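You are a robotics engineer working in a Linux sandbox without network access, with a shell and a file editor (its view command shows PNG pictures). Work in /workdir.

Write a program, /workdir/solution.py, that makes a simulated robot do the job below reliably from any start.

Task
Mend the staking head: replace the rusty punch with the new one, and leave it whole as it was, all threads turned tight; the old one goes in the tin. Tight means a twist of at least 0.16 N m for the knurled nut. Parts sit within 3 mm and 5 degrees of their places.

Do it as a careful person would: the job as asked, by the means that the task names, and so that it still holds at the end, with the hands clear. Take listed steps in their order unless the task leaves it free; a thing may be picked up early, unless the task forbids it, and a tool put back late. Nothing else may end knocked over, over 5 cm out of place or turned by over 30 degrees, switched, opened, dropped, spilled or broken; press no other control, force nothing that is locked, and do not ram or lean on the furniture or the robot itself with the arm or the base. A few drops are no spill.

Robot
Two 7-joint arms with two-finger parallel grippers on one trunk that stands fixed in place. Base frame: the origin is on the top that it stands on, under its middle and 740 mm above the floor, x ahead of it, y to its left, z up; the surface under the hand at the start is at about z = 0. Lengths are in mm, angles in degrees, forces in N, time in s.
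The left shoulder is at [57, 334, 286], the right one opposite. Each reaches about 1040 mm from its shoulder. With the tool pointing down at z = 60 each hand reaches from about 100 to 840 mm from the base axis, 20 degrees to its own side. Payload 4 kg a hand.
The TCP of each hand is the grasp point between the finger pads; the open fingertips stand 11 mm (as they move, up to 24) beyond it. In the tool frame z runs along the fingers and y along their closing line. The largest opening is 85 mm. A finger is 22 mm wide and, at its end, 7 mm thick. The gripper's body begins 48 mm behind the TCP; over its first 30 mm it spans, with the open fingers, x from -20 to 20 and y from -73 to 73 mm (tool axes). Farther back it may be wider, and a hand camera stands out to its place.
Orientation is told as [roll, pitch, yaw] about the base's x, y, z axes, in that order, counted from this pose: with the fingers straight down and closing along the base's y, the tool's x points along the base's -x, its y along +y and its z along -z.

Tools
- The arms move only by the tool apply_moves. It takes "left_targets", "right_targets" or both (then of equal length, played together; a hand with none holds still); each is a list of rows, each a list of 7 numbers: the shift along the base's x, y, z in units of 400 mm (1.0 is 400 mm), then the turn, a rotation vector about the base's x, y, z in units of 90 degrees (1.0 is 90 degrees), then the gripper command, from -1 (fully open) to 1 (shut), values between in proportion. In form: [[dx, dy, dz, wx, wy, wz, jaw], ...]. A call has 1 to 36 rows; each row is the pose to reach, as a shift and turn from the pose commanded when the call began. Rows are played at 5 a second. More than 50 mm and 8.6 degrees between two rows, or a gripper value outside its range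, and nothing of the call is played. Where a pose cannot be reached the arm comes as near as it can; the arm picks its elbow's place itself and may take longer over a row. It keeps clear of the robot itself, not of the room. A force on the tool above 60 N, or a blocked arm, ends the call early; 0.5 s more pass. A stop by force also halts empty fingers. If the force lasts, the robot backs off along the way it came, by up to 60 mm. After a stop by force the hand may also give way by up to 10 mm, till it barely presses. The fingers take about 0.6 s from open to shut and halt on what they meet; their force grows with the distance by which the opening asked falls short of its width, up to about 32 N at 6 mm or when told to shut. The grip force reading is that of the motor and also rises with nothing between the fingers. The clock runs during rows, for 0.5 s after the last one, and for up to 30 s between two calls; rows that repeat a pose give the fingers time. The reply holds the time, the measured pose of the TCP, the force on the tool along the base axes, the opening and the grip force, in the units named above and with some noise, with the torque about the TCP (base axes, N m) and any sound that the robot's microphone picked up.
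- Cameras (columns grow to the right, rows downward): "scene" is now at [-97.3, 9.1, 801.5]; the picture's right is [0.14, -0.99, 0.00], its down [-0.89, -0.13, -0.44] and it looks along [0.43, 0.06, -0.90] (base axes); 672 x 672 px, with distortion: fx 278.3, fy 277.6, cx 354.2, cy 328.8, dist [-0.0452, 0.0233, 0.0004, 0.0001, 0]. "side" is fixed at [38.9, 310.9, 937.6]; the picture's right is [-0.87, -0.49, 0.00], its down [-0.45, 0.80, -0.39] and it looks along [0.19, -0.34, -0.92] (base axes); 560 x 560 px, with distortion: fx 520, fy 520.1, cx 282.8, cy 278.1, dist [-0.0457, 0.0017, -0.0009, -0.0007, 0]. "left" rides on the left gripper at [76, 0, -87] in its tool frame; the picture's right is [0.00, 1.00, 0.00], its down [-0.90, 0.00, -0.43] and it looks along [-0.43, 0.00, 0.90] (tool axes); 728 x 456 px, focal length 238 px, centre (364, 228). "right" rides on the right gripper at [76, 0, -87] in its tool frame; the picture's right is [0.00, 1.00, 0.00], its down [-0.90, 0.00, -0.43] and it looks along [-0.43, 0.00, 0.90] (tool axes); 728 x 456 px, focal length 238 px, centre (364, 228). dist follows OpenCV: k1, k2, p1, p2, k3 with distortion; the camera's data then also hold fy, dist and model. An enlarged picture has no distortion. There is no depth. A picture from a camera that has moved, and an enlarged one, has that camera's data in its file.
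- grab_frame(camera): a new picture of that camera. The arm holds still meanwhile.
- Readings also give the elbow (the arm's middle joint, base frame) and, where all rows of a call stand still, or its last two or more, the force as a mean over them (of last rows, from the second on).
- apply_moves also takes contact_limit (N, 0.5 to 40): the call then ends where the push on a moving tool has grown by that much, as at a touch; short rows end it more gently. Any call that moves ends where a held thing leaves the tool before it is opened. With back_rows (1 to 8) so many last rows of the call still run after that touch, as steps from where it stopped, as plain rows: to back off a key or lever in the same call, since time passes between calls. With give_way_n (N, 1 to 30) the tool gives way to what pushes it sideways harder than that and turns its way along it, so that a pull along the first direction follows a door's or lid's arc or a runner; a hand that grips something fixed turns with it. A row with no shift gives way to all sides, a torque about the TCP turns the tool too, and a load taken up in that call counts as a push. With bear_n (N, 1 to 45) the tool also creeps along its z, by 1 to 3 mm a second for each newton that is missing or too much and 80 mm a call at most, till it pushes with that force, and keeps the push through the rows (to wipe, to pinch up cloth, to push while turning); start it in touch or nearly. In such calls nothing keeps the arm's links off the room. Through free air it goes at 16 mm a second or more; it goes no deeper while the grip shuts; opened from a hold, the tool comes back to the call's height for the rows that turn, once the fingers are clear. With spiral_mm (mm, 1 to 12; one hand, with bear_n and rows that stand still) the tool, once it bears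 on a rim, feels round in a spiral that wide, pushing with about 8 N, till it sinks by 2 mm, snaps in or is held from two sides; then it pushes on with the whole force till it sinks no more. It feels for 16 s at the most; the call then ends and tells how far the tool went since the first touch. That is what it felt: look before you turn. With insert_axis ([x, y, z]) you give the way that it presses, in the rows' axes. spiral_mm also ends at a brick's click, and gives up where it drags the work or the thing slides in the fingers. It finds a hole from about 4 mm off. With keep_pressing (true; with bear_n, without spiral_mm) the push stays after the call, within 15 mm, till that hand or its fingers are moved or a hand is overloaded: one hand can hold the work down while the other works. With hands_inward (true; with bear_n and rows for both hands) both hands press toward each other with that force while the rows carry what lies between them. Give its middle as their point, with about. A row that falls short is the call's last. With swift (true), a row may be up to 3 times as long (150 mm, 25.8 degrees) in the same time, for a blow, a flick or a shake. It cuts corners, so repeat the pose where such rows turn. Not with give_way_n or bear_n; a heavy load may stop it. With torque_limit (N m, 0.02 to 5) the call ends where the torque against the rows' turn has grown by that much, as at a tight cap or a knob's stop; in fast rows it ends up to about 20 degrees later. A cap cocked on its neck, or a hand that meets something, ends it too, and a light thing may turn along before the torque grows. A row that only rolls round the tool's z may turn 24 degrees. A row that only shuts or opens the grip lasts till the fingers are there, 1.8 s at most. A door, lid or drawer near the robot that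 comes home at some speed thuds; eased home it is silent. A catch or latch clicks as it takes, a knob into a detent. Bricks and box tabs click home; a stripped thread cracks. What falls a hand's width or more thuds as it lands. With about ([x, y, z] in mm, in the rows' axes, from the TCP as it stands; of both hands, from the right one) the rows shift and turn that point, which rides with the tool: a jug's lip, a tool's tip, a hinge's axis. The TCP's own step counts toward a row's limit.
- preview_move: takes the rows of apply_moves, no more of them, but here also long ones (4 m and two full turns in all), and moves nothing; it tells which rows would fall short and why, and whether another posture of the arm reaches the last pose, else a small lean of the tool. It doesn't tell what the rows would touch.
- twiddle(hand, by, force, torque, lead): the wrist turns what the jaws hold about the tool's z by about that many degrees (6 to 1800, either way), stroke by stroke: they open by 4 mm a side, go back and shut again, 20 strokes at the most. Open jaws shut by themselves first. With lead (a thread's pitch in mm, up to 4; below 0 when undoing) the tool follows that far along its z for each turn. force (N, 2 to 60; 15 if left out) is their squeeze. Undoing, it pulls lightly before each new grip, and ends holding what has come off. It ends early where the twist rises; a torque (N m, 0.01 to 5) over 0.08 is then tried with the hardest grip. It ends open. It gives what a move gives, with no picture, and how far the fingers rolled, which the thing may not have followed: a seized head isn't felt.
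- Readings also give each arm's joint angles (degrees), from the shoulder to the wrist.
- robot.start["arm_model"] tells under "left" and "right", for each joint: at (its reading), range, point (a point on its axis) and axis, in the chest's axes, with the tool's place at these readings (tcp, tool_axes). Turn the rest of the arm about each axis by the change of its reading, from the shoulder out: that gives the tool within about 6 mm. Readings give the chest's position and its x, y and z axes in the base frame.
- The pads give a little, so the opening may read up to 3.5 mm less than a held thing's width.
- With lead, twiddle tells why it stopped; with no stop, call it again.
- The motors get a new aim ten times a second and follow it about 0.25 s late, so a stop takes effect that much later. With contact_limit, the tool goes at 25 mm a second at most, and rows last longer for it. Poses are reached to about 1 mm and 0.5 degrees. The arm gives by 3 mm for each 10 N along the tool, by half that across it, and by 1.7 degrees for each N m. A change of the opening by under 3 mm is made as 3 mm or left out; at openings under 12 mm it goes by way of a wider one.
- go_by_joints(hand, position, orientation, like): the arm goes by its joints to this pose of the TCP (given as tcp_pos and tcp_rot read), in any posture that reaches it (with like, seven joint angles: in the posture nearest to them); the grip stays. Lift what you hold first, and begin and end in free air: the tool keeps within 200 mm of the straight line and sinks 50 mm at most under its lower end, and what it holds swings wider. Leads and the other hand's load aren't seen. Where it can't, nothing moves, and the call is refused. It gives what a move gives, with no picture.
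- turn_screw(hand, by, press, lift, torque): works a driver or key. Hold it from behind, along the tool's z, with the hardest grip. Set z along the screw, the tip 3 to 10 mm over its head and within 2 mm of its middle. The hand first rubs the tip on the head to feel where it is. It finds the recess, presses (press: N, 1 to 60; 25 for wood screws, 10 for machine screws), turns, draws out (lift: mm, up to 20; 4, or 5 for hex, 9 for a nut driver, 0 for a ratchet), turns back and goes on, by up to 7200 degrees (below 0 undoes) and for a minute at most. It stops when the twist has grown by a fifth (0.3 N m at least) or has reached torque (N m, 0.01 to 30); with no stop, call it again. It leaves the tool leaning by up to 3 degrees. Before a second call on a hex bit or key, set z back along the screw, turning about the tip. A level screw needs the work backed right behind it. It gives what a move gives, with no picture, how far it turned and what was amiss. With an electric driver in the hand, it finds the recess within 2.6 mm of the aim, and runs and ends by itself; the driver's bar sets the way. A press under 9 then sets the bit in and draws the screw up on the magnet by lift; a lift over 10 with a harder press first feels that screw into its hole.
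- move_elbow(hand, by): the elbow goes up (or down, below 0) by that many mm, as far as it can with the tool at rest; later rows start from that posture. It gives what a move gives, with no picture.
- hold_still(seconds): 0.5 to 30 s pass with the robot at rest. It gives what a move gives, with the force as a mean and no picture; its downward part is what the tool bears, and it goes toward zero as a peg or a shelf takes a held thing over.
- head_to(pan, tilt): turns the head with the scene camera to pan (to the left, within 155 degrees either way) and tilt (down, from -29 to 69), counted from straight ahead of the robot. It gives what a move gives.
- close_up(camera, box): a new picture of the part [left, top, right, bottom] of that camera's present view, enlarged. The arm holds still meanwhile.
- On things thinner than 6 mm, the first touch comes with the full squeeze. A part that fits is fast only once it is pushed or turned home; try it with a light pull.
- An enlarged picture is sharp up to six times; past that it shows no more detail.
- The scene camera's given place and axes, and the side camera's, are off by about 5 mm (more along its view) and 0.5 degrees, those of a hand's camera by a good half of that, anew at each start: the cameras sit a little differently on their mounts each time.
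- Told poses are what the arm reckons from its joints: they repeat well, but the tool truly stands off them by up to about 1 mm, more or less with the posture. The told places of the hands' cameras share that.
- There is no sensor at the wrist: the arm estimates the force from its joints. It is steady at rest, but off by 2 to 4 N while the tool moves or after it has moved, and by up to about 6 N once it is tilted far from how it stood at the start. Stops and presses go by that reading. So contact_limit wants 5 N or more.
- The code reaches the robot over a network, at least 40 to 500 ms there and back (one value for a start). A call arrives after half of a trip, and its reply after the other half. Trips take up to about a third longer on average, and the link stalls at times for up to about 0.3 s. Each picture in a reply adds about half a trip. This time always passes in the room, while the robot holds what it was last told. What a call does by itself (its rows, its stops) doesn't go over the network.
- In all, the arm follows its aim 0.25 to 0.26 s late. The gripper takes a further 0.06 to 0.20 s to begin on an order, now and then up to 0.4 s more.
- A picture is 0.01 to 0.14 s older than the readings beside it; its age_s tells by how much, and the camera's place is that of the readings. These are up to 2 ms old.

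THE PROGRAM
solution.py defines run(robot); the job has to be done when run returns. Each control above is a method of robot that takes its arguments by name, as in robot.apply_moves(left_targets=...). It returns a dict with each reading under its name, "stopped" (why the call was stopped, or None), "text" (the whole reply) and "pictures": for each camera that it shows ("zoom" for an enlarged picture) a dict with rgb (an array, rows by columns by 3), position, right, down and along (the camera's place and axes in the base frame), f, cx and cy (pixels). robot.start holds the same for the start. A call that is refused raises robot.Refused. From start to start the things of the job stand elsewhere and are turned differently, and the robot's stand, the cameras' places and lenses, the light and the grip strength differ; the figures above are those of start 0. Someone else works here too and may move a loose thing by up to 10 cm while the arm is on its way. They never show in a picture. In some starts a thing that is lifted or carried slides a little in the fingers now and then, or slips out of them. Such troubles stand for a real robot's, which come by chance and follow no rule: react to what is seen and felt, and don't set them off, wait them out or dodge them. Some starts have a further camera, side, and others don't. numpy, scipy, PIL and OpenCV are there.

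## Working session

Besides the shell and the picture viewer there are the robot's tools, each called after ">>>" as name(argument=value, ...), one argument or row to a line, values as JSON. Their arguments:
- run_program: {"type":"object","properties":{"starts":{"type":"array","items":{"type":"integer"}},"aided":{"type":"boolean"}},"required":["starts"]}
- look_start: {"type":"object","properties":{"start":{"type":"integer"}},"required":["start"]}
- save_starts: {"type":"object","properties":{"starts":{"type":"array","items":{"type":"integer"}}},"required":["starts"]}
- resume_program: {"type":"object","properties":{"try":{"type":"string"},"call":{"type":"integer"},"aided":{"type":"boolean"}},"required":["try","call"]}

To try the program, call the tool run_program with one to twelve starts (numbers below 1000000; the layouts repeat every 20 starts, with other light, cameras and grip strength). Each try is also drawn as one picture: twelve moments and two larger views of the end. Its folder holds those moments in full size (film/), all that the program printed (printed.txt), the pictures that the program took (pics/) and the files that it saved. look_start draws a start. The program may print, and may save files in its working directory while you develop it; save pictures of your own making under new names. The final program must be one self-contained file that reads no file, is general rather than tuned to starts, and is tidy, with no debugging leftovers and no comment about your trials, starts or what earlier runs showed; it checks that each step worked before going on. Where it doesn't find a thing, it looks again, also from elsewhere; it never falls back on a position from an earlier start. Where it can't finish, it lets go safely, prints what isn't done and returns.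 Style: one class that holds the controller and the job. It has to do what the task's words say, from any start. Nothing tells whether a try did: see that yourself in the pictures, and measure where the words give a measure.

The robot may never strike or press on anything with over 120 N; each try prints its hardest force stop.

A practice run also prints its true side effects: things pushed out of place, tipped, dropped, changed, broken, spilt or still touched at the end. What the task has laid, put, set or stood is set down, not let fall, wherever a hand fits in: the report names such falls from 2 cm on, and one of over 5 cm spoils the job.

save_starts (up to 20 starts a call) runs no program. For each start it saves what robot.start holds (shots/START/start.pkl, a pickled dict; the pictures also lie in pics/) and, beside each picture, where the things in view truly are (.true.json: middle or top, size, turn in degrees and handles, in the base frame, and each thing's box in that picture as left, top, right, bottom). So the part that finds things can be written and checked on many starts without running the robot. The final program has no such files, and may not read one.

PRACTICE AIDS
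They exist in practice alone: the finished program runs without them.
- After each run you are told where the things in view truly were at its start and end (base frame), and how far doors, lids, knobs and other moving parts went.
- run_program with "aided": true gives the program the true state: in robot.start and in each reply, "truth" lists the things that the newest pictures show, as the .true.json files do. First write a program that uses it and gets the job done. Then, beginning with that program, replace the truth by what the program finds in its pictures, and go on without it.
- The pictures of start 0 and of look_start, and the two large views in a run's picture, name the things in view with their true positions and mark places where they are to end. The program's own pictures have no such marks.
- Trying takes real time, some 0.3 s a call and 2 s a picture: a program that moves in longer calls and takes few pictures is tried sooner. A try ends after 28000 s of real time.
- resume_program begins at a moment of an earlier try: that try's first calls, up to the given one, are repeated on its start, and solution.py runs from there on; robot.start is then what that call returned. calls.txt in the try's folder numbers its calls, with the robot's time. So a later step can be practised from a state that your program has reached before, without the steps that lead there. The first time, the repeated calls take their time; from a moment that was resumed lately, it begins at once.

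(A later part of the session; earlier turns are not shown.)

View /workdir/runs/046_start1038/film.png

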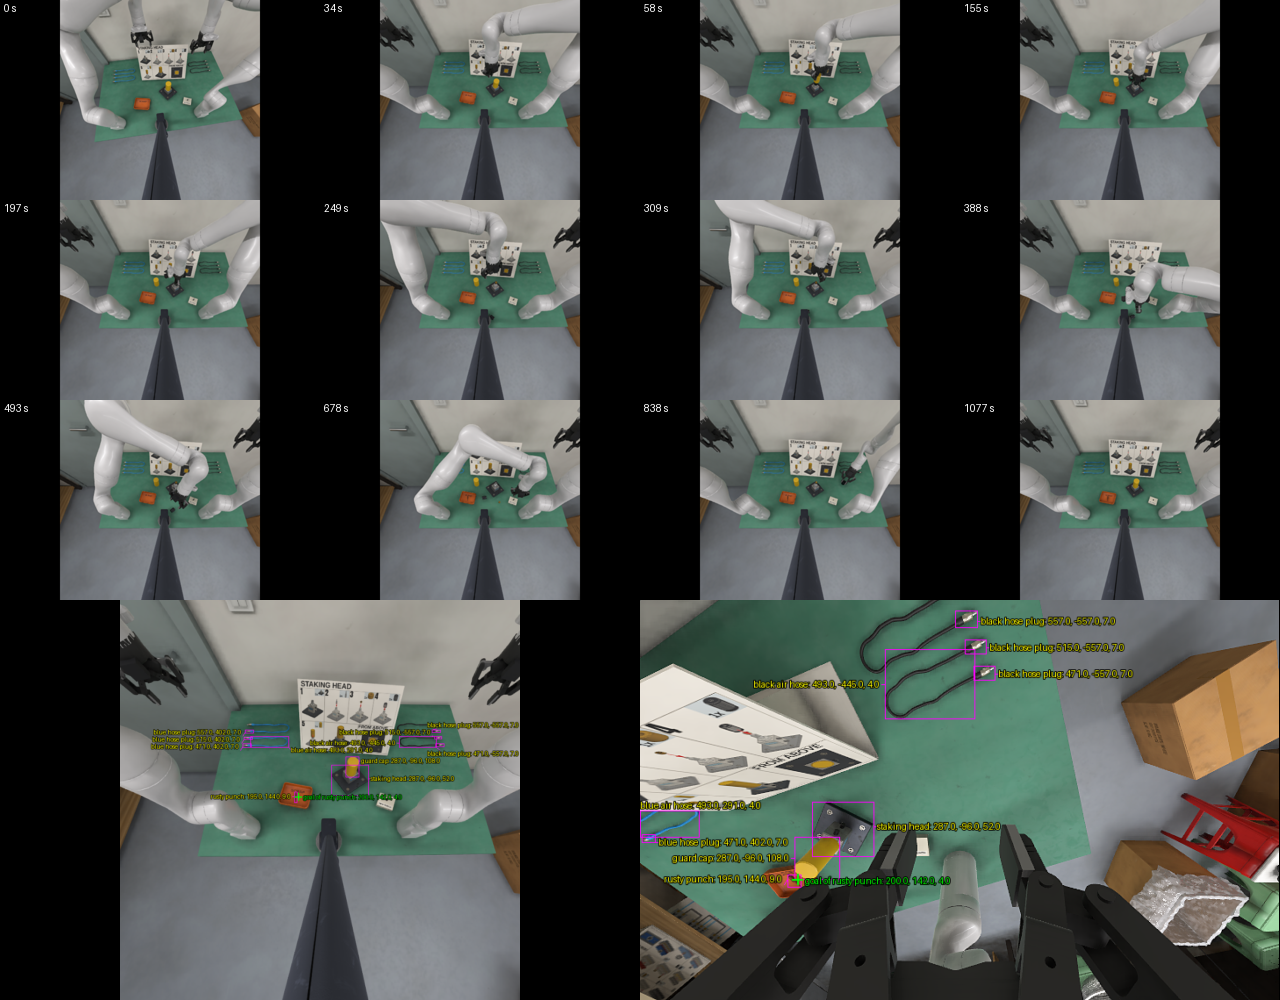

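```bash
cd /workdir && sed -n 1040,1604p solution.py
```

```text
                    break
        else:
            raise RuntimeError('not all of them are in view')
        self.map_bench(view)
        seen_at = self.head[:2].copy()
        if not self.look_from_above(self.head + UP * 120, on_head=True) or self.see_on_head(CAP, 28) is None:
            raise RuntimeError('the hand camera does not see the cap')
        self.scene_error += self.head[:2] - seen_at
        view.eye[:2] += self.head[:2] - seen_at
        self.map_bench(view)
        self.first_view = view
        self.places[NEW] = (np.r_[self.block.at, BLOCK_FLOOR], LEVEL)

    def survey(self):
        """Take a new look at the bench, on which things may have been moved."""
        view = self.scene_view()
        self.find_head(view)
        self.map_bench(view)
        return view

    def find_head(self, view):
        """Place the head by its dark square plate with bench round it, unless it is known better."""
        bench = self.flatten(view, self.coloured(view, 'bench'), PLATE_TOP)
        plate = self.flatten(view, self.coloured(view, 'slate'), PLATE_TOP) * (1 - bench)
        plate[np.linalg.norm(MAP, axis=2) < 70] = 0
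        span = np.arange(-110, 111, CELL)
        offsets = np.stack(np.meshgrid(span, span, indexing='ij'), -1)
        found = []
        for yaw in range(0, 90, 5):
            edge = self.distance(self.prism((0, 0), 0, (60, 60), yaw=yaw), offsets)
            score = self.mean_over(plate, np.abs(edge + 8) < 8) * self.mean_over(bench, np.abs(edge - 8) < 8)
            found.append((score.max(), MAP[np.unravel_index(score.argmax(), score.shape)], yaw))
        score, at, yaw = max(found, key=lambda entry: entry[0])
        if score > 0.4:
            self.head_yaw = yaw
            if self.head is None or np.linalg.norm(at - self.head[:2]) > 7:
                self.head = np.r_[at, 0.0]

    def rectangles(self, view, colour, top, closing):
        """The footprints of upright things of one colour: (middle, sides with the longer first, yaw)."""
        mask = self.coloured(view, colour)
        layer = np.uint8(self.flatten(view, mask, 0) * self.flatten(view, mask, top) > 0.5)
        layer = cv2.morphologyEx(layer, cv2.MORPH_OPEN, np.ones((2, 2), np.uint8))
        count, labels = cv2.connectedComponents(cv2.dilate(layer, np.ones((closing, closing), np.uint8)))
        for label in range(1, count):
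            points = MAP[(labels == label) & (layer > 0)]
            if len(points) > 300:
                middle, sides, yaw = cv2.minAreaRect(np.float32(points))
                yield np.array(middle), np.sort(sides)[::-1], yaw + 90 * (sides[0] < sides[1])

    def find_tin(self, view):
        for middle, sides, yaw in self.rectangles(view, 'orange', TIN_TOP, 15):
            if np.abs(sides - [130, 100]).max() < 22:
                return self.prism(middle, TIN_TOP, (55, 40), 10, yaw)
        return None

    def find_block(self, view):
        """A white block of the right size with bench round it."""
        bench = self.ring_mean(self.flatten(view, self.coloured(view, 'bench'), 0), 54, 64)
        found = [(np.abs(sides - [70, 60]).max() + 30 * (1 - self.on_map(bench, middle)), middle, yaw)
                 for middle, sides, yaw in self.rectangles(view, 'white', BLOCK_TOP, 3)]
        misfit, middle, yaw = min(found, key=lambda entry: entry[0], default=(np.inf, None, None))
        return self.prism(middle, BLOCK_TOP, (35, 30), yaw=yaw) if misfit < 30 else None

    def find_tin_from_hand(self):
        for lift in (0, 110, 100):
            if lift:
                self.move([self.raised(self.stance(), lift)])
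            tin = self.find_tin(self.picture(self.hand))
            if tin:
                self.tin = tin
                return
        raise RuntimeError('the tin is not seen from the hand')

    def map_bench(self, view):
        """Note the tin, the block, the bare bench, its outline and the leaflet: a big leaning sheet that shows the cap."""
        self.tin, self.block = self.find_tin(view) or self.tin, self.find_block(view) or self.block
        flat = self.flatten(view, view.rgb, 0)
        bench = self.flatten(view, self.coloured(view, 'bench'), 0) * (1 - self.unlike(flat, cv2.medianBlur(flat, 15)))
        self.free = self.depth_in(self.ring_mean(bench, 0, 4) > 0.65)
        outline = cv2.convexHull(cv2.findNonZero(np.uint8(self.free > 12)))
        self.inside = self.depth_in(np.pad(cv2.fillConvexPoly(np.zeros(bench.shape), outline, 1)[1:-1, 1:-1], 1)) + 12
        yellow = self.flatten(view, self.coloured(view, 'yellow'), 0)
        white = np.uint8(self.flatten(view, self.coloured(view, 'white'), 0) > 0.5)
        white[np.linalg.norm(MAP - self.head[:2], axis=2) < 90] = 0
        outside = np.ones_like(white)
        for contour in cv2.findContours(cv2.morphologyEx(white, cv2.MORPH_CLOSE, np.ones((3, 3), np.uint8)),
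                                        cv2.RETR_EXTERNAL, cv2.CHAIN_APPROX_SIMPLE)[0]:
            sheet = cv2.fillPoly(np.zeros_like(white), [contour], 1) > 0
            if sheet.sum() * CELL ** 2 > 15000 and yellow[sheet].sum() * CELL ** 2 > 400:
                outside[sheet] = 0
        self.leaflet = self.depth_in(outside)
        self.leaflet_foot = np.abs(MAP[outside == 0][:, 0]).min(initial=MAP.max())

    # ------------------------------------------------------------------ finding a part again

    def search(self, part):
        """Look on the head from two sides, then over the bench; a poor match counts only once nothing better shows."""
        view, yaw = self.survey(), None
        for _ in range(2 * self.belongs_on_top(part)):
            self.look_from_above(self.head + UP * 120, on_head=True, not_from=yaw)
            yaw, pose = self.stance()[3], self.see_on_head(part, 16)
            if pose is not None:
                self.stack.append(part)
                return pose
        pose, quality = None, FIT_OK
        for count, point in enumerate(self.candidates(part, view)):
            pose, quality = max((pose, quality), self.identify(part, point), key=lambda fit: fit[1])
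            if pose is not None and quality > FIT_SURE - 0.025 * count:
                break
        if pose is None:
            raise RuntimeError(f'the {part} is not found')
        return pose

    def candidates(self, part, view):
        """Places where a part may be, from the head's view and then from the hand's; each is brought into sight."""
        homes = {NEW: [np.r_[self.block.at, BLOCK_TOP]], OLD: [np.r_[self.tin.at, TIN_FLOOR]]}
        for point in self.sightings(part, view, 4) + homes.get(part, []):
            if self.look_from_above(point):
                yield point
        round_head = [self.head + radius * self.heading(yaw) + UP * PLATE_TOP
                      for radius, yaw in product((60, 200), (0, 90, -90, 180))]
        for point in round_head[:2] + [65 * self.heading(self.pan)] + round_head[2:]:
            if self.look_from_above(point):
                yield from self.sightings(part, self.picture(self.hand), 4)

    def belongs_on_top(self, part):
        return len(self.stack) == {OLD: 0, NEW: 0, COLLAR: 1, NUT: 2, CAP: 3}[part]

    def look_from_above(self, point, on_head=False, not_from=None):
        """Bring a hand camera to where it sees a point; tell whether that worked."""
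        options = []
        for yaw in range(0, 360, 30):
            for pitch in (0, 25, -25):
                stance = np.array([max(point[0], 80), point[1], 0, yaw, pitch], float)
                stance[2] = self.clear_height(stance) + 15
                sight = np.linspace(stance[:3] + self.frame(stance) @ CAMERA_AT, point, 30)
                prisms = [prism for prism in self.obstacles(None, on_head, False) if prism.top > point[2] + 5]
                hidden = 3 * max(20 - self.gap(sight, prisms, point), 0)
                repeated = 150 * (not_from is not None and abs(self.wrap(yaw - not_from)) < 80)
                options.append((self.crowding(stance, None, 70) + hidden + repeated, stance, 70))
        return self.go_with_best_hand(options, 0) is not None

    def sightings(self, part, view, count):
        """The likeliest places of a part in a view: spots of its size that stand out and were not there at first."""
        spec = PARTS[part]
        height = spec.radius
        flat = self.flatten(view, view.rgb, height)
        usual = cv2.medianBlur(flat, 2 * int(spec.radius * 1.3 + 6) + 1)
        odd = self.unlike(flat, usual) * (0.3 + self.flatten(view, self.coloured(view, spec.colour), height))
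        known = np.zeros(view.rgb.shape[:2], np.uint8)
        if view.tool is None:
            odd *= self.unlike(flat, self.flatten(view, self.first_view.rgb, height))
        else:
            odd *= MAP[..., 0] > 0
            known[int(0.64 * len(known)):] = 1
        solids = [self.prism_of(other, pose) for other, pose in self.places.items()
                  if pose is not None and other not in self.stack]
        spans = [(prism.at, 0, prism.top, prism.radius + prism.half.max()) for prism in solids + self.head_fittings()]
        for at, low, high, radius in spans + [(self.head[:2], BODY_TOP, self.stack_top(), 19)]:
            ring = [at + (radius + 3) * self.heading(yaw)[:2] for yaw in range(0, 360, 30)]
            outline = self.project(view, np.array([(*xy, z) for xy in ring for z in (low, high)]))
            cv2.fillConvexPoly(known, cv2.convexHull(np.int32(outline.clip(-5000, 5000))), 1)
        odd *= self.flatten(view, 1 - np.float32(known), height) * (self.leaflet > 0) * (self.inside > 12)
        odd /= 1 + (np.linalg.norm(MAP - self.head[:2], axis=2) / 400) ** 2
        size = 0.7 * spec.radius / CELL
        score = cv2.GaussianBlur(odd, (0, 0), size) - cv2.GaussianBlur(odd, (0, 0), 4 * size)
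        points = []
        while len(points) < count and score.max() > 0.02:
            at = MAP[np.unravel_index(score.argmax(), score.shape)]
            score[np.linalg.norm(MAP - at, axis=2) < 15 + spec.radius] = 0
            ray = (np.r_[at, height] - view.eye) / (height - view.eye[2])
            tops = [prism.top for prism in self.platforms()
                    if self.distance(prism, (view.eye + ray * (prism.top + height - view.eye[2]))[:2]) < 0]
            ground = max(tops, default=0)
            points.append(np.r_[(view.eye + ray * (ground + height - view.eye[2]))[:2], ground])
        return points

    @staticmethod
    def unlike(image, other):
        """From 0 to 1, how much two images differ beyond their exposure."""
        ratio = np.log((np.float32(image) + 20) / (np.float32(other) + 20))
        ratio -= np.median(ratio[image.max(2) > 0], 0)
        return np.clip((np.abs(ratio).max(2) - 0.1) / 0.25, 0, 1)

    def identify(self, part, point):
        """The best pose of a part near a point, whether it stands, lies or leans on something, and its quality."""
        spec = PARTS[part]
        reach = 14 + spec.length / 4
        view = self.close_view(point + UP * spec.radius, reach + spec.length * 0.6)
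        view.enough = 130
        ray = (point + UP * spec.radius - view.eye) / (point[2] + spec.radius - view.eye[2])

        def lying(ground, slope):
            height = ground + (spec.radius + slope * spec.length / 2) / np.hypot(1, slope)
            middle = view.eye + ray * (height - view.eye[2])
            axes = [self.axes_along(self.heading(yaw) + UP * rise) for yaw in range(0, 360, 10) for rise in {slope, -slope}]
            return [(middle - axis[:, 2] * spec.length / 2, axis) for axis in axes]

        kinds = []
        for ground in {0} | {prism.top for prism in self.platforms() if self.distance(prism, point[:2]) < 15}:
            base = view.eye + ray * (ground + spec.radius - view.eye[2]) - UP * spec.radius
            kinds += [[(base, LEVEL)], lying(ground, 0)]
            if part == NEW and ground == BLOCK_TOP:
                kinds.append([(np.r_[base[:2], BLOCK_FLOOR], LEVEL)])
        if any(abs(self.distance(prism, point[:2])) < spec.length / 2 for prism in self.platforms()):
            kinds += [lying(0, slope) for slope in spec.slopes]
        fits = []
        for poses in kinds:
            pose, quality = self.fit_loose(view, part, poses, reach)
            contrast = self.share(view, part, pose, spec.colour) - self.share(view, part, pose, spec.colour, 2.2)
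            doubt = sum(miss.doubt for miss in self.misses_at(self.middle(part, pose)))
            credible = self.could_rest(part, pose) and (part != NUT or self.outlined(view, part, pose) > 0.55)
            fits.append((pose, quality * credible + 0.3 * (contrast - 0.3) - doubt))
        return max(fits, key=lambda fit: fit[1])

    def outlined(self, view, part, pose):
        """How well the edges bear a part out on all its sides; a single straight edge can match its end."""
        points, tangents = self.model_edges(view, Record(solids=[(PARTS[part].shape, 0)], others=[], floor=-np.inf), pose)
        x, y = (self.project(view, points) - self.project(view, self.middle(part, pose))).T
        sectors, view = np.arctan2(y, x) // (np.pi / 4), Record(**{**vars(view), 'enough': 4})
        return np.mean([self.agreement(view, points[sectors == index], tangents[sectors == index]) for index in range(-4, 4)])

    def could_rest(self, part, pose):
        """Whether a part has something under it and is not inside another thing."""
        spec, middle, low, rise = PARTS[part], self.middle(part, pose), self.bottom(part, pose), pose[1][2, 2]
        if part == NEW and self.stands(pose) and self.distance(self.block, middle[:2]) < -5:
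            return low > BLOCK_FLOOR - 3.5
        if self.leans(pose) and abs(rise) < 0.85:
            upper_end = middle + np.sign(rise) * pose[1][:, 2] * spec.length / 2
            return low < 5 and any(self.distance(prism, upper_end[:2]) < 3 < self.distance(prism, middle[:2]) + 6
                                   for prism in self.platforms())
        tops = [prism.top for prism in self.platforms() if self.distance(prism, middle[:2]) < 5]
        return (low < 3.5 or any(abs(low - top) < 3.5 for top in tops)) and all(
            self.distance(prism, middle[:2]) > 0.6 * spec.radius * (prism.top > middle[2]) - 5
            for prism in self.obstacles(part, from_above=False) if prism.base < low < prism.top - 3.5 and prism is not self.tin)

    # ------------------------------------------------------------------ measuring parts

    def see_loose(self, part, pose, reach):
        """The exact pose of a part that should be within reach of a given one, or None."""
        view = self.close_view(self.middle(part, pose), reach + PARTS[part].length * 0.45 + PARTS[part].radius)
        seen, quality = self.fit_loose(view, part, [pose], reach)
        as_expected = np.linalg.norm(self.middle(part, seen) - self.middle(part, pose)) < 2.5
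        return seen if quality > FIT_OK - 0.1 * as_expected else None

    def fit_loose(self, view, part, poses, reach):
        """Fit a part that rests on a flat top, also end for end; return its pose and the quality."""
< truncated lines 249-329 >
...."""
        part, spec = self.held.part, PARTS[self.held.part]
        view = self.close_view(self.middle(part, self.held_pose(self.stance())), 12 + spec.length * 0.4 + spec.radius)
        origin, axes = view.tool
        pose, has_slid = self.fit_held(view, spec, (origin + axes @ self.held.pose[0], axes @ self.held.pose[1]))
        self.held = self.grasp(part, pose, view.tool)
        return has_slid

    def fit_held(self, view, spec, expected):
        """Fit a held part where it should be, and where its weight may have drawn and turned it."""
        x, y, z = view.tool[1].T
        across = np.cross(y, UP)
        model = Record(solids=[(spec.shape, 0)], others=[], floor=-np.inf)
        kept, kept_quality = self.fit(view, model, [expected], [x, z], 0.3,
                                      self.freedom([0.3 * x, 0.3 * y, 0.3 * z], [0.01 * x, 0.004 * y]))
        pivot = view.tool[0] + z * (self.tip(view.width) - 6)
        turned = [pose for drop in range(5, 6 + spec.length // 4, 16)
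                  for pose in self.turned((expected[0] - drop * UP, expected[1]), pivot - 5 * UP, y, range(-30, 31, 5))]
        slid, slid_quality = self.fit(view, model, turned, [0.3 * across, UP], 8,
                                      self.freedom([0.6 * across, 0.3 * y, 2 * UP], [0.01 * x, 0.03 * y]))
        has_slid = slid_quality > max(kept_quality + 0.1, FIT_OK - 0.1)
        return slid if has_slid else kept, has_slid

    # ------------------------------------------------------------------ calibrating a hand camera

    def calibrate(self):
        """Find the camera's true place on the hand from how it sees the finger pads against the bench."""
        at = np.r_[max(self.head[0], 220), self.head[1] / 2, 235]
        options = []
        for yaw in range(0, 360, 30):
            behind = at[:2] + np.outer([130, 180, 230], self.heading(yaw)[:2])
            stance = np.r_[at, yaw, 0]
            options.append((self.rate(stance) - self.on_map(self.free, behind).clip(0, 70).mean(), stance, WIDE_OPEN))
        for _ in range(3):
            yaw = self.go_best(options, 0)[3]
            views = []
            for opening, box in ((85, (189, 230, 539, 449)), (40, (252, 225, 476, 365)), (14, (252, 225, 476, 365))):
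                self.fingers(opening)
                views.append(self.picture(self.hand, box))
            mount, quality = self.fit_mount(views)
            if quality > FIT_OK:
                self.mounts[self.hand] = mount
                return
            options = [option for option in options if abs(self.wrap(option[1][3] - yaw)) > 45]
        raise RuntimeError(f'the {self.hand} camera does not see its fingers')

    def fit_mount(self, views):
        def edges(view, pose):
            points, tangents = self.pad_edges(view.width)
            return pose[0] + (points - CAMERA_AT) @ pose[1].T, tangents @ pose[1].T

        for view in views:
            view.eye, view.axes = CAMERA_AT, CAMERA_AXES
            self.find_edges(view)
        pose = (CAMERA_AT, LEVEL)
        for reach, count in ((12.5, 21), (1.5, 7)):
            shifts = self.grid(LEVEL, reach, count)
            score = sum(self.agreement(view, *edges(view, pose), shifts, max(2, reach / count * view.f / 100)) for view in views)
            pose = (pose[0] + shifts[score.argmax()], LEVEL)
        pose = self.refine(views, edges, pose, self.freedom(3 * LEVEL, 0.006 * LEVEL))
        quality = np.mean([self.agreement(view, *edges(view, pose)) for view in views])
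        return (CAMERA_AT + (CAMERA_AT - pose[0]) @ pose[1], CAMERA_AXES @ pose[1]), quality

    def pad_edges(self, width):
        """Points and tangents of the edges of the pads that their camera sees, in the tool frame."""
        end = self.tip(width) + 0.002 * width
        root, half, corner, y = end - PAD.length, PAD.half, PAD.corner, width / 2 + 0.075
        sight = CAMERA_AT[[0, 2]] - (half - corner, end - corner)
        grazing = np.arctan2(sight[1], sight[0]) + np.arccos(corner / np.linalg.norm(sight))
        x, z = half - corner + corner * np.cos(grazing), end - corner + corner * np.sin(grazing)
        lines = [((half, y + PAD.rubber, root + 1), (half, y + PAD.rubber, end - corner), 24),
                 ((half, y + PAD.thick, root + 1), (half, y + PAD.thick, end - corner), 24),
                 ((-half, y, root + 1), (-half, y, end - corner), 24),
                 ((half, y + PAD.rubber + 0.7, root), (half, y + PAD.thick - 0.7, root), 8),
                 ((x, y + 0.7, z), (x, y + PAD.thick - 0.7, z), 12),
                 ((corner - half, y, end), (half - corner, y, end), 8)]
        arc = np.radians(np.linspace(10, 80, 8))
        points = np.vstack([np.linspace(a, b, count) for a, b, count in lines] + [
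            np.c_[corner - half - corner * np.cos(arc), np.full(8, y), end - corner + corner * np.sin(arc)]])
        tangents = np.vstack([np.tile(np.subtract(b, a), (count, 1)) for a, b, count in lines] + [
            np.c_[np.sin(arc), np.zeros(8), np.cos(arc)]])
        return np.vstack([points, points * [1, -1, 1]]), np.vstack([tangents, tangents * [1, -1, 1]])

    # ------------------------------------------------------------------ fitting edges

    def fit(self, view, model, poses, directions, reach, freedom):
        """Search the poses, shifted along two directions, for the best fit of a model; return it and its quality."""
        def edges(_, pose):
            return self.model_edges(view, model, pose)

        self.find_edges(view)
        scale = view.f / np.linalg.norm(poses[0][0] + model.solids[-1][1] * UP - view.eye)
        step = max(reach / 14, 2 / scale)
        shifts = self.grid(directions, reach, 2 * int(reach / step) + 1)
        starts = []
        for pose in poses:
            points, tangents = edges(view, pose)
            if len(points) >= 20:
                score = self.agreement(view, points, tangents, shifts, max(1.5, 0.6 * step * scale))
                starts.append((score.max(), (pose[0] + shifts[score.argmax()], pose[1])))
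        fits = [(poses[0], 0.0)]
        shifts = self.grid(directions, min(2 * step, reach), 13)
        for _, pose in sorted(starts, key=lambda start: -start[0])[:3]:
            pose = (pose[0] + shifts[self.agreement(view, *edges(view, pose), shifts).argmax()], pose[1])
            pose = self.refine([view], edges, pose, freedom)
            fits.append((pose, self.agreement(view, *edges(view, pose))[0]))
        return max(fits, key=lambda fit: fit[1])

    @staticmethod
    def freedom(shifts, turns):
        """Motions of one standard deviation as rows of (shift in mm, turn in radians)."""
        return np.vstack([np.c_[shifts, np.zeros((len(shifts), 3))], np.c_[np.zeros((len(turns), 3)), turns]])

    @staticmethod
    def grid(directions, reach, count):
        steps = np.linspace(-reach, reach, count) if count > 1 else [0]
        return np.stack(np.meshgrid(*[steps] * len(directions)), -1).reshape(-1, len(directions)) @ np.array(directions)

    @staticmethod
    def find_edges(view):
        """Add gradients to a view, and for each direction the distance to the nearest edge that runs so."""
        if view.near is not None:
            return
        image = cv2.GaussianBlur(np.sqrt(np.float32(view.rgb) + 6), (0, 0), 1.2)
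        view.gx, view.gy = gx, gy = cv2.Sobel(image, cv2.CV_32F, 1, 0) / 8, cv2.Sobel(image, cv2.CV_32F, 0, 1) / 8
        view.noise = max(float(np.median(np.hypot(gx, gy).max(2))), 0.012)
        scaled = [np.int16(np.clip(gradient * 100 / view.noise, -2e4, 2e4)) for gradient in (gx, gy)]
        edge = cv2.Canny(*scaled, 250, 450, L2gradient=True) > 0
        heading = np.arctan2(2 * (gx * gy).sum(2), (gx ** 2 - gy ** 2).sum(2)) / (2 * np.pi) * EDGE_BINS
        view.near = np.stack([cv2.distanceTransform(
            np.uint8(~edge | (np.abs((heading - index + EDGE_BINS / 2) % EDGE_BINS - EDGE_BINS / 2) > 1.1)),
            cv2.DIST_L2, 3) for index in range(EDGE_BINS)]).clip(0, 100)

    def normals(self, view, points, tangents):
        along = self.project(view, points + 0.01 * tangents) - self.project(view, points)
        return along[:, ::-1] * [-1, 1] / (np.linalg.norm(along, axis=1, keepdims=True) + 1e-12)

    def agreement(self, view, points, tangents, shifts=np.zeros((1, 3)), tolerance=1.5):
        """For each shift, the share of the model's edge points that lie on an edge of the picture."""
        normals = self.normals(view, points, tangents)
        bins = np.round(np.arctan2(normals[:, 1], normals[:, 0]) / np.pi * EDGE_BINS).astype(int) % EDGE_BINS
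        pixels = np.round(self.project(view, points + shifts[:, None])).astype(int)
        inner = pixels.clip(0, np.array(view.rgb.shape[1::-1]) - 1)
        near = view.near[bins, inner[..., 1], inner[..., 0]]
        return ((pixels == inner).all(2) * np.exp(-0.5 * (near / tolerance) ** 2)).sum(1) / max(len(points), view.enough)

    def refine(self, views, edges, pose, freedom):
        """Move a pose within its freedom till the model's edges lie on the picture's (Gauss-Newton)."""
        moved = np.zeros(len(freedom))
        for reach in (6, 4, 3, 2, 2, 2):
            matrix, pull = np.eye(len(freedom)), -moved
            for view in views:
                points, tangents = edges(view, pose)
                if len(points) < 5:
                    continue
                normals = self.normals(view, points, tangents)
                offsets, weights = self.edge_offsets(view, points, normals, reach)
                local = (points - view.eye) @ view.axes.T
                slopes = np.c_[normals, -(normals * local[:, :2]).sum(1) / local[:, 2]] * view.f / local[:, 2:] @ view.axes
                jacobian = np.c_[slopes, np.cross(points - pose[0], slopes)] @ freedom.T
                weighted = jacobian.T * weights / (1 + (2 * offsets / reach) ** 2) / 4
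                matrix, pull = matrix + weighted @ jacobian, pull + weighted @ offsets
            step = np.linalg.solve(matrix, pull)
            moved = moved + step
            motion = step @ freedom
            pose = (pose[0] + motion[:3], Rotation.from_rotvec(motion[3:]).as_matrix() @ pose[1])
        return pose

    def edge_offsets(self, view, points, normals, reach):
        """For each point, the pixels along its normal to the best edge, and the weight of that edge."""
        steps = np.arange(-reach - 1, reach + 1.01, 0.5)
        at = np.float32(self.project(view, points)[:, None] + steps[:, None] * normals[:, None])
        gx, gy = (cv2.remap(gradient, at[..., 0], at[..., 1], cv2.INTER_CUBIC) for gradient in (view.gx, view.gy))
        across = np.linalg.norm(gx * normals[:, None, :1] + gy * normals[:, None, 1:], axis=2)
        along = np.linalg.norm(gy * normals[:, None, :1] - gx * normals[:, None, 1:], axis=2)[:, 1:-1]
        before, peak, after = across[:, :-2], across[:, 1:-1], across[:, 2:]
        merit = ((peak >= before) & (peak > after) & (peak > 2 * along)) * peak ** 2 / (peak ** 2 + (6 * view.noise) ** 2)
        merit = merit * np.exp(-0.5 * (steps[1:-1] / reach) ** 2)
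        best = np.arange(len(points)), merit.argmax(1)
        curve = np.minimum(before[best] - 2 * peak[best] + after[best], -1e-9)
        return steps[1:-1][best[1]] + 0.25 * (before[best] - after[best]) / curve * (merit[best] > 0), merit[best]

    def model_edges(self, view, model, pose):
        """Points and tangents of the rings and silhouettes of a model that a view shows."""
        solids = [(shape, (pose[0] + height * pose[1][:, 2], pose[1])) for shape, height in model.solids]
        points, tangents = [], []
        for shape, (origin, axes) in solids:
            local, along = self.outline(SHAPES[shape], (view.eye - origin) @ axes)
            points.append(origin + local @ axes.T)
            tangents.append(along @ axes.T)
        points, tangents = np.vstack(points), np.vstack(tangents)
        shown = ~self.hidden(view, points, solids + model.others) & (points[:, 2] > model.floor)
        return points[shown], tangents[shown]

    @staticmethod
    def outline(shape, eye):
        """Points and tangents of a shape's sharp rings and of its silhouette from an eye."""
        points, tangents = [], []
        for height, radius, sharp in np.vstack([shape.outer, shape.bore]):
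            if sharp:
                angles = np.linspace(0, 2 * np.pi, int(np.clip(9 * radius, 12, 72)), endpoint=False)
                points.append(np.c_[radius * np.cos(angles), radius * np.sin(angles), np.full(len(angles), height)])
                tangents.append(np.c_[-np.sin(angles), np.cos(angles), np.zeros(len(angles))])
        for (z0, r0, _), (z1, r1, _) in zip(shape.outer, shape.outer[1:]):
            cosine = (r0 + (r1 - r0) * (eye[2] - z0) / (z1 - z0)) / np.hypot(*eye[:2]) if z1 - z0 >= 2 else 1
            if abs(cosine) < 1:
                count = int(np.clip((z1 - z0) / 0.7, 2, 30))
                for angle in np.arctan2(eye[1], eye[0]) + np.array([-1, 1]) * np.arccos(cosine):
                    low, high = (np.array([r * np.cos(angle), r * np.sin(angle), z]) for z, r in ((z0, r0), (z1, r1)))
                    points.append(low + np.outer((np.arange(count) + 0.5) / count, high - low))
                    tangents.append(np.tile(high - low, (count, 1)))
        return np.vstack(points), np.vstack(tangents)

    def hidden(self, view, points, solids):
        """Which points are out of the picture, behind a solid or behind the fingers."""
        pixels = self.project(view, points)
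        hidden = ((pixels < 3) | (pixels > np.array(view.rgb.shape[1::-1]) - 4)).any(1)
        toward = (view.eye - points) / np.linalg.norm(view.eye - points, axis=1, keepdims=True)
        samples = points[:, None] + (0.3 * 1.13 ** np.arange(50))[:, None] * toward[:, None]
        for name, (origin, axes) in solids:
            local, shape, skin = (samples - origin) @ axes, SHAPES[name], 0.12
            height, radius = local[..., 2], np.hypot(local[..., 0], local[..., 1])
            outer = np.minimum(*(np.interp(height + shift, *shape.outer.T[:2], left=0, right=0) for shift in (-skin, skin)))
            bore = np.interp(height, *shape.bore.T[:2], left=-1, right=-1)
            hidden |= ((radius < outer - skin) & (radius > bore + skin)).any(1)
        eye, local = (view.eye - view.tool[0]) @ view.tool[1], (points - view.tool[0]) @ view.tool[1]
        z, y = self.tip(view.width), view.width / 2
        for box in (((-11, y + 0.3, z - 38), (11, y + 7, z)), ((-7, y + 6, z - 38), (7, y + 13, z - 7)),
                    ((-19, y + 1, -70), (19, 70, z - 44)), ((-32, -40, -120), (32, 40, -62))):
            for side in ([1, 1, 1], [1, -1, 1]):
                crossings = (np.array(box)[:, None] - local * side) / ((eye - local) * side + 1e-9)
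                hidden |= crossings.min(0).max(1).clip(0) < crossings.max(0).min(1)
        return hidden


def run(robot):
    Mender(robot).run()
```

```bash
cd /workdir && cmp solution.py runs/046_start1041/solution.py && cat > solution.py <<'E'
import numpy as np
def run(robot):
    s = robot.start
    hand = min(('left', 'right'), key=lambda h: s[f'{h}_tcp_pos'][2])
    def show(tag, r):
        print(tag, 'yaw', r[f'{hand}_tcp_rot'][2], 'torque', r[f'{hand}_ft_torque'], 'width', r[f'{hand}_grip_width'], r.get('stopped'))
    show('start', s)
    show('shut', robot.apply_moves(**{f'{hand}_targets': [[0] * 6 + [1]] * 4}))
    for i in range(8):
        show('tighter', robot.apply_moves(**{f'{hand}_targets': [[0, 0, 0, 0, 0, -0.5 / 90, 1]] * 3}))
        r = robot.hold_still(seconds=0.5)
        if abs(r[f'{hand}_ft_torque'][2]) > 0.25:
            break
    for i in range(16):
        show('looser', robot.apply_moves(**{f'{hand}_targets': [[0, 0, 0, 0, 0, 1 / 90, 1]] * 3}))
E
```

```text
(no output)
```

>>> resume_program(
  try="046_start1041",
  call=204,
)

```text
start 1041: the program ran to its end; ended at 494 s after 21 calls; force stops 0; side effects: punch nut is still touched; picture: runs/047_start1041/film.png
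truly, at the start (base frame, mm): staking head middle [227.0, 15.0, 52.0], turned -43.0 degrees; new punch middle [205.0, -161.0, 30.0], turned -80.0 degrees; guard cap middle [227.0, 15.0, 108.0], turned -43.0 degrees; tin top [231.0, 238.0, 4.0], turned -106.0 degrees; staking head leaflet middle [540.0, 43.0, 133.0], turned -84.0 degrees; tin middle [231.0, 238.0, 13.0], turned -106.0 degrees; blue air hose middle [493.0, 390.0, 4.0]; black air hose middle [493.0, -345.0, 4.0]; punch block middle [197.0, -162.0, 8.0], turned -80.0 degrees; blue hose plug middle [471.0, 502.0, 7.0], turned 180.0 degrees; blue hose plug middle [515.0, 502.0, 7.0], turned -180.0 degrees; blue hose plug middle [557.0, 502.0, 7.0], turned -180.0 degrees; black hose plug middle [471.0, -457.0, 7.0], turned 0.0 degrees
truly, at the end (base frame, mm): staking head middle [227.0, 15.0, 52.0], turned -43.0 degrees; new punch middle [228.0, 15.0, 118.0], turned -66.0 degrees; knurled nut middle [227.0, 15.0, 115.0], turned -75.0 degrees; guard cap middle [350.0, -99.0, 42.0], turned -63.0 degrees; rusty punch middle [239.0, 231.0, 9.0], turned -10.0 degrees; tin top [231.0, 238.0, 4.0], turned -106.0 degrees; punch block middle [197.0, -162.0, 8.0], turned -80.0 degrees; tin middle [231.0, 238.0, 13.0], turned -106.0 degrees; staking head leaflet middle [540.0, 43.0, 133.0], turned -84.0 degrees; black hose plug middle [471.0, -457.0, 7.0], turned 0.0 degrees; black hose plug middle [515.0, -457.0, 7.0], turned 0.0 degrees; black air hose middle [493.0, -345.0, 4.0]; black hose plug middle [557.0, -457.0, 7.0], turned 0.0 degrees
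start yaw -1.4 torque [-0.19, -0.23, 0.0] width 48.8 None
shut yaw -1.3 torque [-0.21, -0.21, -0.02] width 29.2 None
tighter yaw -1.4 torque [-0.2, -0.22, 0.22] width 29.2 None
tighter yaw -1.5 torque [-0.18, -0.24, 0.47] width 29.2 None
looser yaw -1.5 torque [-0.19, -0.23, 0.02] width 29.2 None
looser yaw -0.8 torque [-0.15, -0.21, -0.32] width 29.2 None
looser yaw 0.3 torque [-0.06, -0.27, -0.26] width 29.2 None
looser yaw 1.3 torque [-0.11, -0.13, -0.34] width 29.2 None
looser yaw 2.3 torque [-0.08, -0.16, -0.32] width 29.2 None
looser yaw 3.3 torque [-0.12, -0.11, -0.25] width 29.2 None
looser yaw 4.4 torque [-0.18, -0.23, -0.35] width 29.2 None
looser yaw 5.4 torque [-0.22, -0.22, -0.33] width 29.2 None
looser yaw 6.2 torque [-0.22, -0.27, -0.27] width 29.2 None
looser yaw 7.1 torque [-0.18, -0.33, -0.27] width 29.2 None
looser yaw 8.2 torque [-0.16, -0.33, -0.32] width 29.2 None
looser yaw 9.3 torque [-0.3, -0.36, -0.28] width 29.2 None
looser yaw 10.3 torque [-0.3, -0.3, -0.23] width 29.2 None
looser yaw 11.4 torque [-0.21, -0.17, -0.21] width 29.2 None
looser yaw 12.5 torque [-0.16, -0.2, -0.25] width 29.2 None
looser yaw 13.3 torque [-0.19, -0.17, -0.24] width 29.2 None
```

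```bash
cd /workdir && cp runs/046_start1047/solution.py solution.py && cmp solution.py dev/core.py && cmp solution.py runs/046_start1036/solution.py && echo identical && python -c "import solution; print(solution.run)" && grep -nE "open\(|imread|imwrite|pickle|truth|np\.(load|save)|debug|TODO" solution.py; grep -c '^class ' solution.py; grep -n "print(" solution.py; rm -rf __pycache__; grep -H . runs/046_start*/printed.txt | grep -v mended
```

```text
identical
<function run at 0x7fef7d294b80>
1
117:                print('Not done:', '; '.join(entry[0] for entry in steps[index:]))
120:        print('The staking head is mended.')
131:                print(f'Trying to {title}: {trouble}.')
141:            print(f'Setting down: {trouble}.')
148:            print(f'Letting go: {trouble}.')
runs/046_start1036/printed.txt:Trying to fit the knurled nut: the fingers closed to 0.0 mm, not on the knurled nut.
runs/046_start1037/printed.txt:Trying to fit the knurled nut: the fingers closed to 0.0 mm, not on the knurled nut.
runs/046_start1038/printed.txt:Trying to take off the knurled nut: the knurled nut left the fingers.
runs/046_start1038/printed.txt:Trying to take off the knurled nut: the knurled nut left the fingers.
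runs/046_start1038/printed.txt:Trying to fit the knurled nut: the knurled nut left the fingers.
runs/046_start1039/printed.txt:Trying to take off the knurled nut: the knurled nut left the fingers.
runs/046_start1039/printed.txt:Trying to take off the knurled nut: the knurled nut left the fingers.
runs/046_start1040/printed.txt:Trying to take off the guard cap: the guard cap left the fingers.
runs/046_start1040/printed.txt:Trying to take off the guard cap: the guard cap left the fingers.
runs/046_start1040/printed.txt:Trying to fit the knurled nut: the fingers closed to 0.0 mm, not on the knurled nut.
runs/046_start1040/printed.txt:Trying to fit the knurled nut: the knurled nut left the fingers.
runs/046_start1043/printed.txt:Trying to fit the guard cap: the fingers closed to 0.0 mm, not on the guard cap.
runs/046_start1047/printed.txt:Trying to fit the new punch: the new punch left the fingers.
runs/046_start1047/printed.txt:Trying to fit the new punch: no clear way leads there.
runs/046_start1047/printed.txt:Setting down: no clear way leads there.
```

```bash
cd /workdir && for d in runs/0[0-2]*; do n=$(wc -l < $d/calls.txt); t=$(grep -c truth $d/solution.py); echo "$d calls=$n truthrefs=$t last=$(tail -1 $d/printed.txt | cut -c1-90)"; done | head -120
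```

```text
runs/002_start0 calls=9 truthrefs=0 last={'stopped': None, 'text': '1.90 times; it has an f, cx and cy of its own', '1.90 times; it
runs/003_start0 calls=17 truthrefs=7 last=     {'name': 'tin', 'centre': [183.0, 233.0, 13.0], 'size': [130.0, 100.0, 25.0], 'yaw': 
runs/004_start0 calls=32 truthrefs=6 last=     {'name': 'punch block', 'centre': [209.0, -193.0, 8.0], 'size': [70.0, 60.0, 16.0], '
runs/005_start0 calls=41 truthrefs=6 last=     {'name': 'punch block', 'centre': [209.0, -193.0, 8.0], 'size': [70.0, 60.0, 16.0], '
runs/006_start0 calls=76 truthrefs=6 last=      {'name': 'new punch', 'centre': [216.0, -196.0, 30.0], 'size': [10.0, 10.0, 48.0], '
runs/007_start1 calls=248 truthrefs=7 last=END 538.1
runs/007_start2 calls=242 truthrefs=7 last=END 477.6
runs/007_start4 calls=246 truthrefs=7 last=END 507.2
runs/008_start2 calls=6 truthrefs=4 last=head pan, tilt: [0.1, 69.5]
runs/009_start2 calls=11 truthrefs=4 last=[435.5 -82.8 510.9] [0.2, 1.1, -173.3]
runs/010_start4 calls=96 truthrefs=7 last=Not done: take off the knurled nut; take off the brass collar; put the rusty punch in the 
runs/011_start4 calls=66 truthrefs=5 last=chest pos
runs/012_start4 calls=113 truthrefs=5 last=mypull [136.0, -116.2, 140.2] -112.6 Fz -1.0 Tz -0.08 w 29.2   [(52.0, -121.0), (130.0, -2
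runs/013_start4 calls=91 truthrefs=5 last=pull [136.5, -116.7, 127.6] 103.1 F [1.4, 0.8, -18.9] Tz 0.08 w 29.2   [(53.0, -116.0), (1
runs/014_start4 calls=99 truthrefs=5 last=pull 129.5 125.1 Fz 0.9 Tz -0.06    [(52.0, -116.0), (122.0, 67.0)]
runs/015_start4 calls=231 truthrefs=7 last=The staking head is mended.
runs/016_start4 calls=96 truthrefs=5 last=undo [136.8, -117.5, 128.6] 159.8 F [0.8, 4.1, 2.4] T [-0.31, -0.1, -0.1] 29.9   [(52.0, -
runs/017_start4 calls=272 truthrefs=5 last=t -49.8 Tz 0.43  [-121.0, -95.0]
runs/018_start0 calls=327 truthrefs=7 last=The staking head is mended.
runs/018_start1 calls=224 truthrefs=7 last=The staking head is mended.
runs/018_start11 calls=228 truthrefs=7 last=The staking head is mended.
runs/018_start2 calls=227 truthrefs=7 last=The staking head is mended.
runs/019_start7 calls=200 truthrefs=5 last=2 stood [230. -60.  -0.] [-0. -0.  1.] ([230.0, -60.0, 42.0], 133.0, 0)
runs/020_start10 calls=222 truthrefs=5 last=The staking head is mended.
runs/020_start12 calls=223 truthrefs=5 last=The staking head is mended.
runs/020_start13 calls=222 truthrefs=5 last=The staking head is mended.
runs/020_start14 calls=210 truthrefs=5 last=The staking head is mended.
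runs/020_start15 calls=225 truthrefs=5 last=The staking head is mended.
runs/020_start16 calls=208 truthrefs=5 last=The staking head is mended.
runs/020_start18 calls=242 truthrefs=5 last=The staking head is mended.
runs/020_start3 calls=242 truthrefs=5 last=The staking head is mended.
runs/020_start5 calls=226 truthrefs=5 last=The staking head is mended.
runs/020_start6 calls=188 truthrefs=5 last=Not done: fit the brass collar; fit the knurled nut; fit the guard cap; take the hands awa
runs/020_start8 calls=124 truthrefs=5 last=Not done: put the rusty punch in the tin; fit the new punch; fit the brass collar; fit the
runs/020_start9 calls=284 truthrefs=5 last=The staking head is mended.
runs/021_start6 calls=131 truthrefs=5 last=
runs/022_start6 calls=286 truthrefs=5 last=The staking head is mended.
runs/023_start8 calls=389 truthrefs=5 last=The staking head is mended.
runs/024_start20 calls=360 truthrefs=5 last=The staking head is mended.
runs/024_start21 calls=519 truthrefs=5 last=The staking head is mended.
runs/024_start22 calls=197 truthrefs=5 last=Not done: put the rusty punch in the tin; fit the new punch; fit the brass collar; fit the
runs/024_start23 calls=597 truthrefs=5 last=Not done: fit the knurled nut; fit the guard cap; take the hands away
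runs/024_start24 calls=325 truthrefs=5 last=The staking head is mended.
runs/024_start25 calls=843 truthrefs=5 last=Not done: fit the new punch; fit the brass collar; fit the knurled nut; fit the guard cap;
runs/024_start27 calls=365 truthrefs=5 last=The staking head is mended.
runs/024_start29 calls=487 truthrefs=5 last=Not done: fit the new punch; fit the brass collar; fit the knurled nut; fit the guard cap;
runs/024_start31 calls=66 truthrefs=5 last=Not done: take off the guard cap; take off the knurled nut; take off the brass collar; put
runs/024_start36 calls=417 truthrefs=5 last=The staking head is mended.
runs/024_start37 calls=416 truthrefs=5 last=Not done: put the rusty punch in the tin; fit the new punch; fit the brass collar; fit the
runs/024_start39 calls=170 truthrefs=5 last=Not done: put the rusty punch in the tin; fit the new punch; fit the brass collar; fit the
runs/025_start17 calls=17 truthrefs=5 last={'at': [130.14, -38.52, 66.35, 90.9, 35.91, 103.77, 120.38], 'range': [[-175.0, 175.0], [-
runs/025_start3 calls=14 truthrefs=5 last={'at': [8.25, 13.24, 30.91, 78.7, -6.7, 90.0, -158.02], 'range': [[-175.0, 175.0], [-126.0
runs/025_start9 calls=17 truthrefs=5 last={'at': [23.95, 38.55, -17.85, 55.07, 11.04, 87.76, 141.44], 'range': [[-175.0, 175.0], [-1
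runs/026_start40 calls=414 truthrefs=5 last=The staking head is mended.
runs/026_start41 calls=238 truthrefs=5 last=The staking head is mended.
runs/026_start42 calls=273 truthrefs=5 last=The staking head is mended.
runs/026_start43 calls=316 truthrefs=5 last=The staking head is mended.
runs/026_start44 calls=286 truthrefs=5 last=The staking head is mended.
runs/026_start45 calls=291 truthrefs=5 last=Trying to take the hands away: the right arm stopped short (out of reach).
runs/026_start46 calls=319 truthrefs=5 last=The staking head is mended.
runs/026_start48 calls=341 truthrefs=5 last=The staking head is mended.
runs/026_start49 calls=405 truthrefs=5 last=The staking head is mended.
runs/026_start51 calls=323 truthrefs=5 last=The staking head is mended.
runs/026_start55 calls=281 truthrefs=5 last=The staking head is mended.
runs/026_start57 calls=317 truthrefs=5 last=The staking head is mended.
runs/027_start60 calls=226 truthrefs=5 last=The staking head is mended.
runs/027_start61 calls=254 truthrefs=5 last=The staking head is mended.
runs/027_start62 calls=240 truthrefs=5 last=The staking head is mended.
runs/027_start63 calls=226 truthrefs=5 last=The staking head is mended.
runs/027_start65 calls=231 truthrefs=5 last=The staking head is mended.
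runs/027_start67 calls=235 truthrefs=5 last=The staking head is mended.
runs/027_start70 calls=225 truthrefs=5 last=The staking head is mended.
runs/027_start71 calls=232 truthrefs=5 last=The staking head is mended.
runs/027_start72 calls=337 truthrefs=5 last=The staking head is mended.
runs/027_start73 calls=229 truthrefs=5 last=The staking head is mended.
runs/027_start74 calls=227 truthrefs=5 last=The staking head is mended.
runs/027_start75 calls=228 truthrefs=5 last=The staking head is mended.
runs/028_start64 calls=462 truthrefs=5 last=The staking head is mended.
runs/028_start66 calls=284 truthrefs=5 last=The staking head is mended.
runs/028_start68 calls=409 truthrefs=5 last=Not done: fit the new punch; fit the brass collar; fit the knurled nut; fit the guard cap;
runs/028_start69 calls=515 truthrefs=5 last=Not done: fit the new punch; fit the brass collar; fit the knurled nut; fit the guard cap;
runs/028_start76 calls=381 truthrefs=5 last=The staking head is mended.
runs/028_start77 calls=309 truthrefs=5 last=The staking head is mended.
runs/028_start78 calls=344 truthrefs=5 last=The staking head is mended.
runs/028_start79 calls=329 truthrefs=5 last=The staking head is mended.
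runs/028_start80 calls=364 truthrefs=5 last=The staking head is mended.
runs/028_start82 calls=356 truthrefs=5 last=The staking head is mended.
runs/028_start85 calls=296 truthrefs=5 last=The staking head is mended.
runs/028_start91 calls=487 truthrefs=5 last=Not done: take off the guard cap; take off the knurled nut; take off the brass collar; put
runs/029_start102 calls=1069 truthrefs=5 last=Not done: fit the knurled nut; fit the guard cap; take the hands away
runs/029_start111 calls=460 truthrefs=5 last=Not done: take off the brass collar; put the rusty punch in the tin; fit the new punch; fi
runs/029_start81 calls=343 truthrefs=5 last=The staking head is mended.
runs/029_start83 calls=312 truthrefs=5 last=The staking head is mended.
runs/029_start84 calls=375 truthrefs=5 last=The staking head is mended.
runs/029_start86 calls=290 truthrefs=5 last=The staking head is mended.
runs/029_start87 calls=356 truthrefs=5 last=The staking head is mended.
runs/029_start88 calls=320 truthrefs=5 last=The staking head is mended.
runs/029_start89 calls=328 truthrefs=5 last=The staking head is mended.
runs/029_start90 calls=383 truthrefs=5 last=The staking head is mended.
runs/029_start92 calls=450 truthrefs=5 last=The staking head is mended.
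runs/029_start95 calls=544 truthrefs=5 last=Not done: fit the knurled nut; fit the guard cap; take the hands away
```

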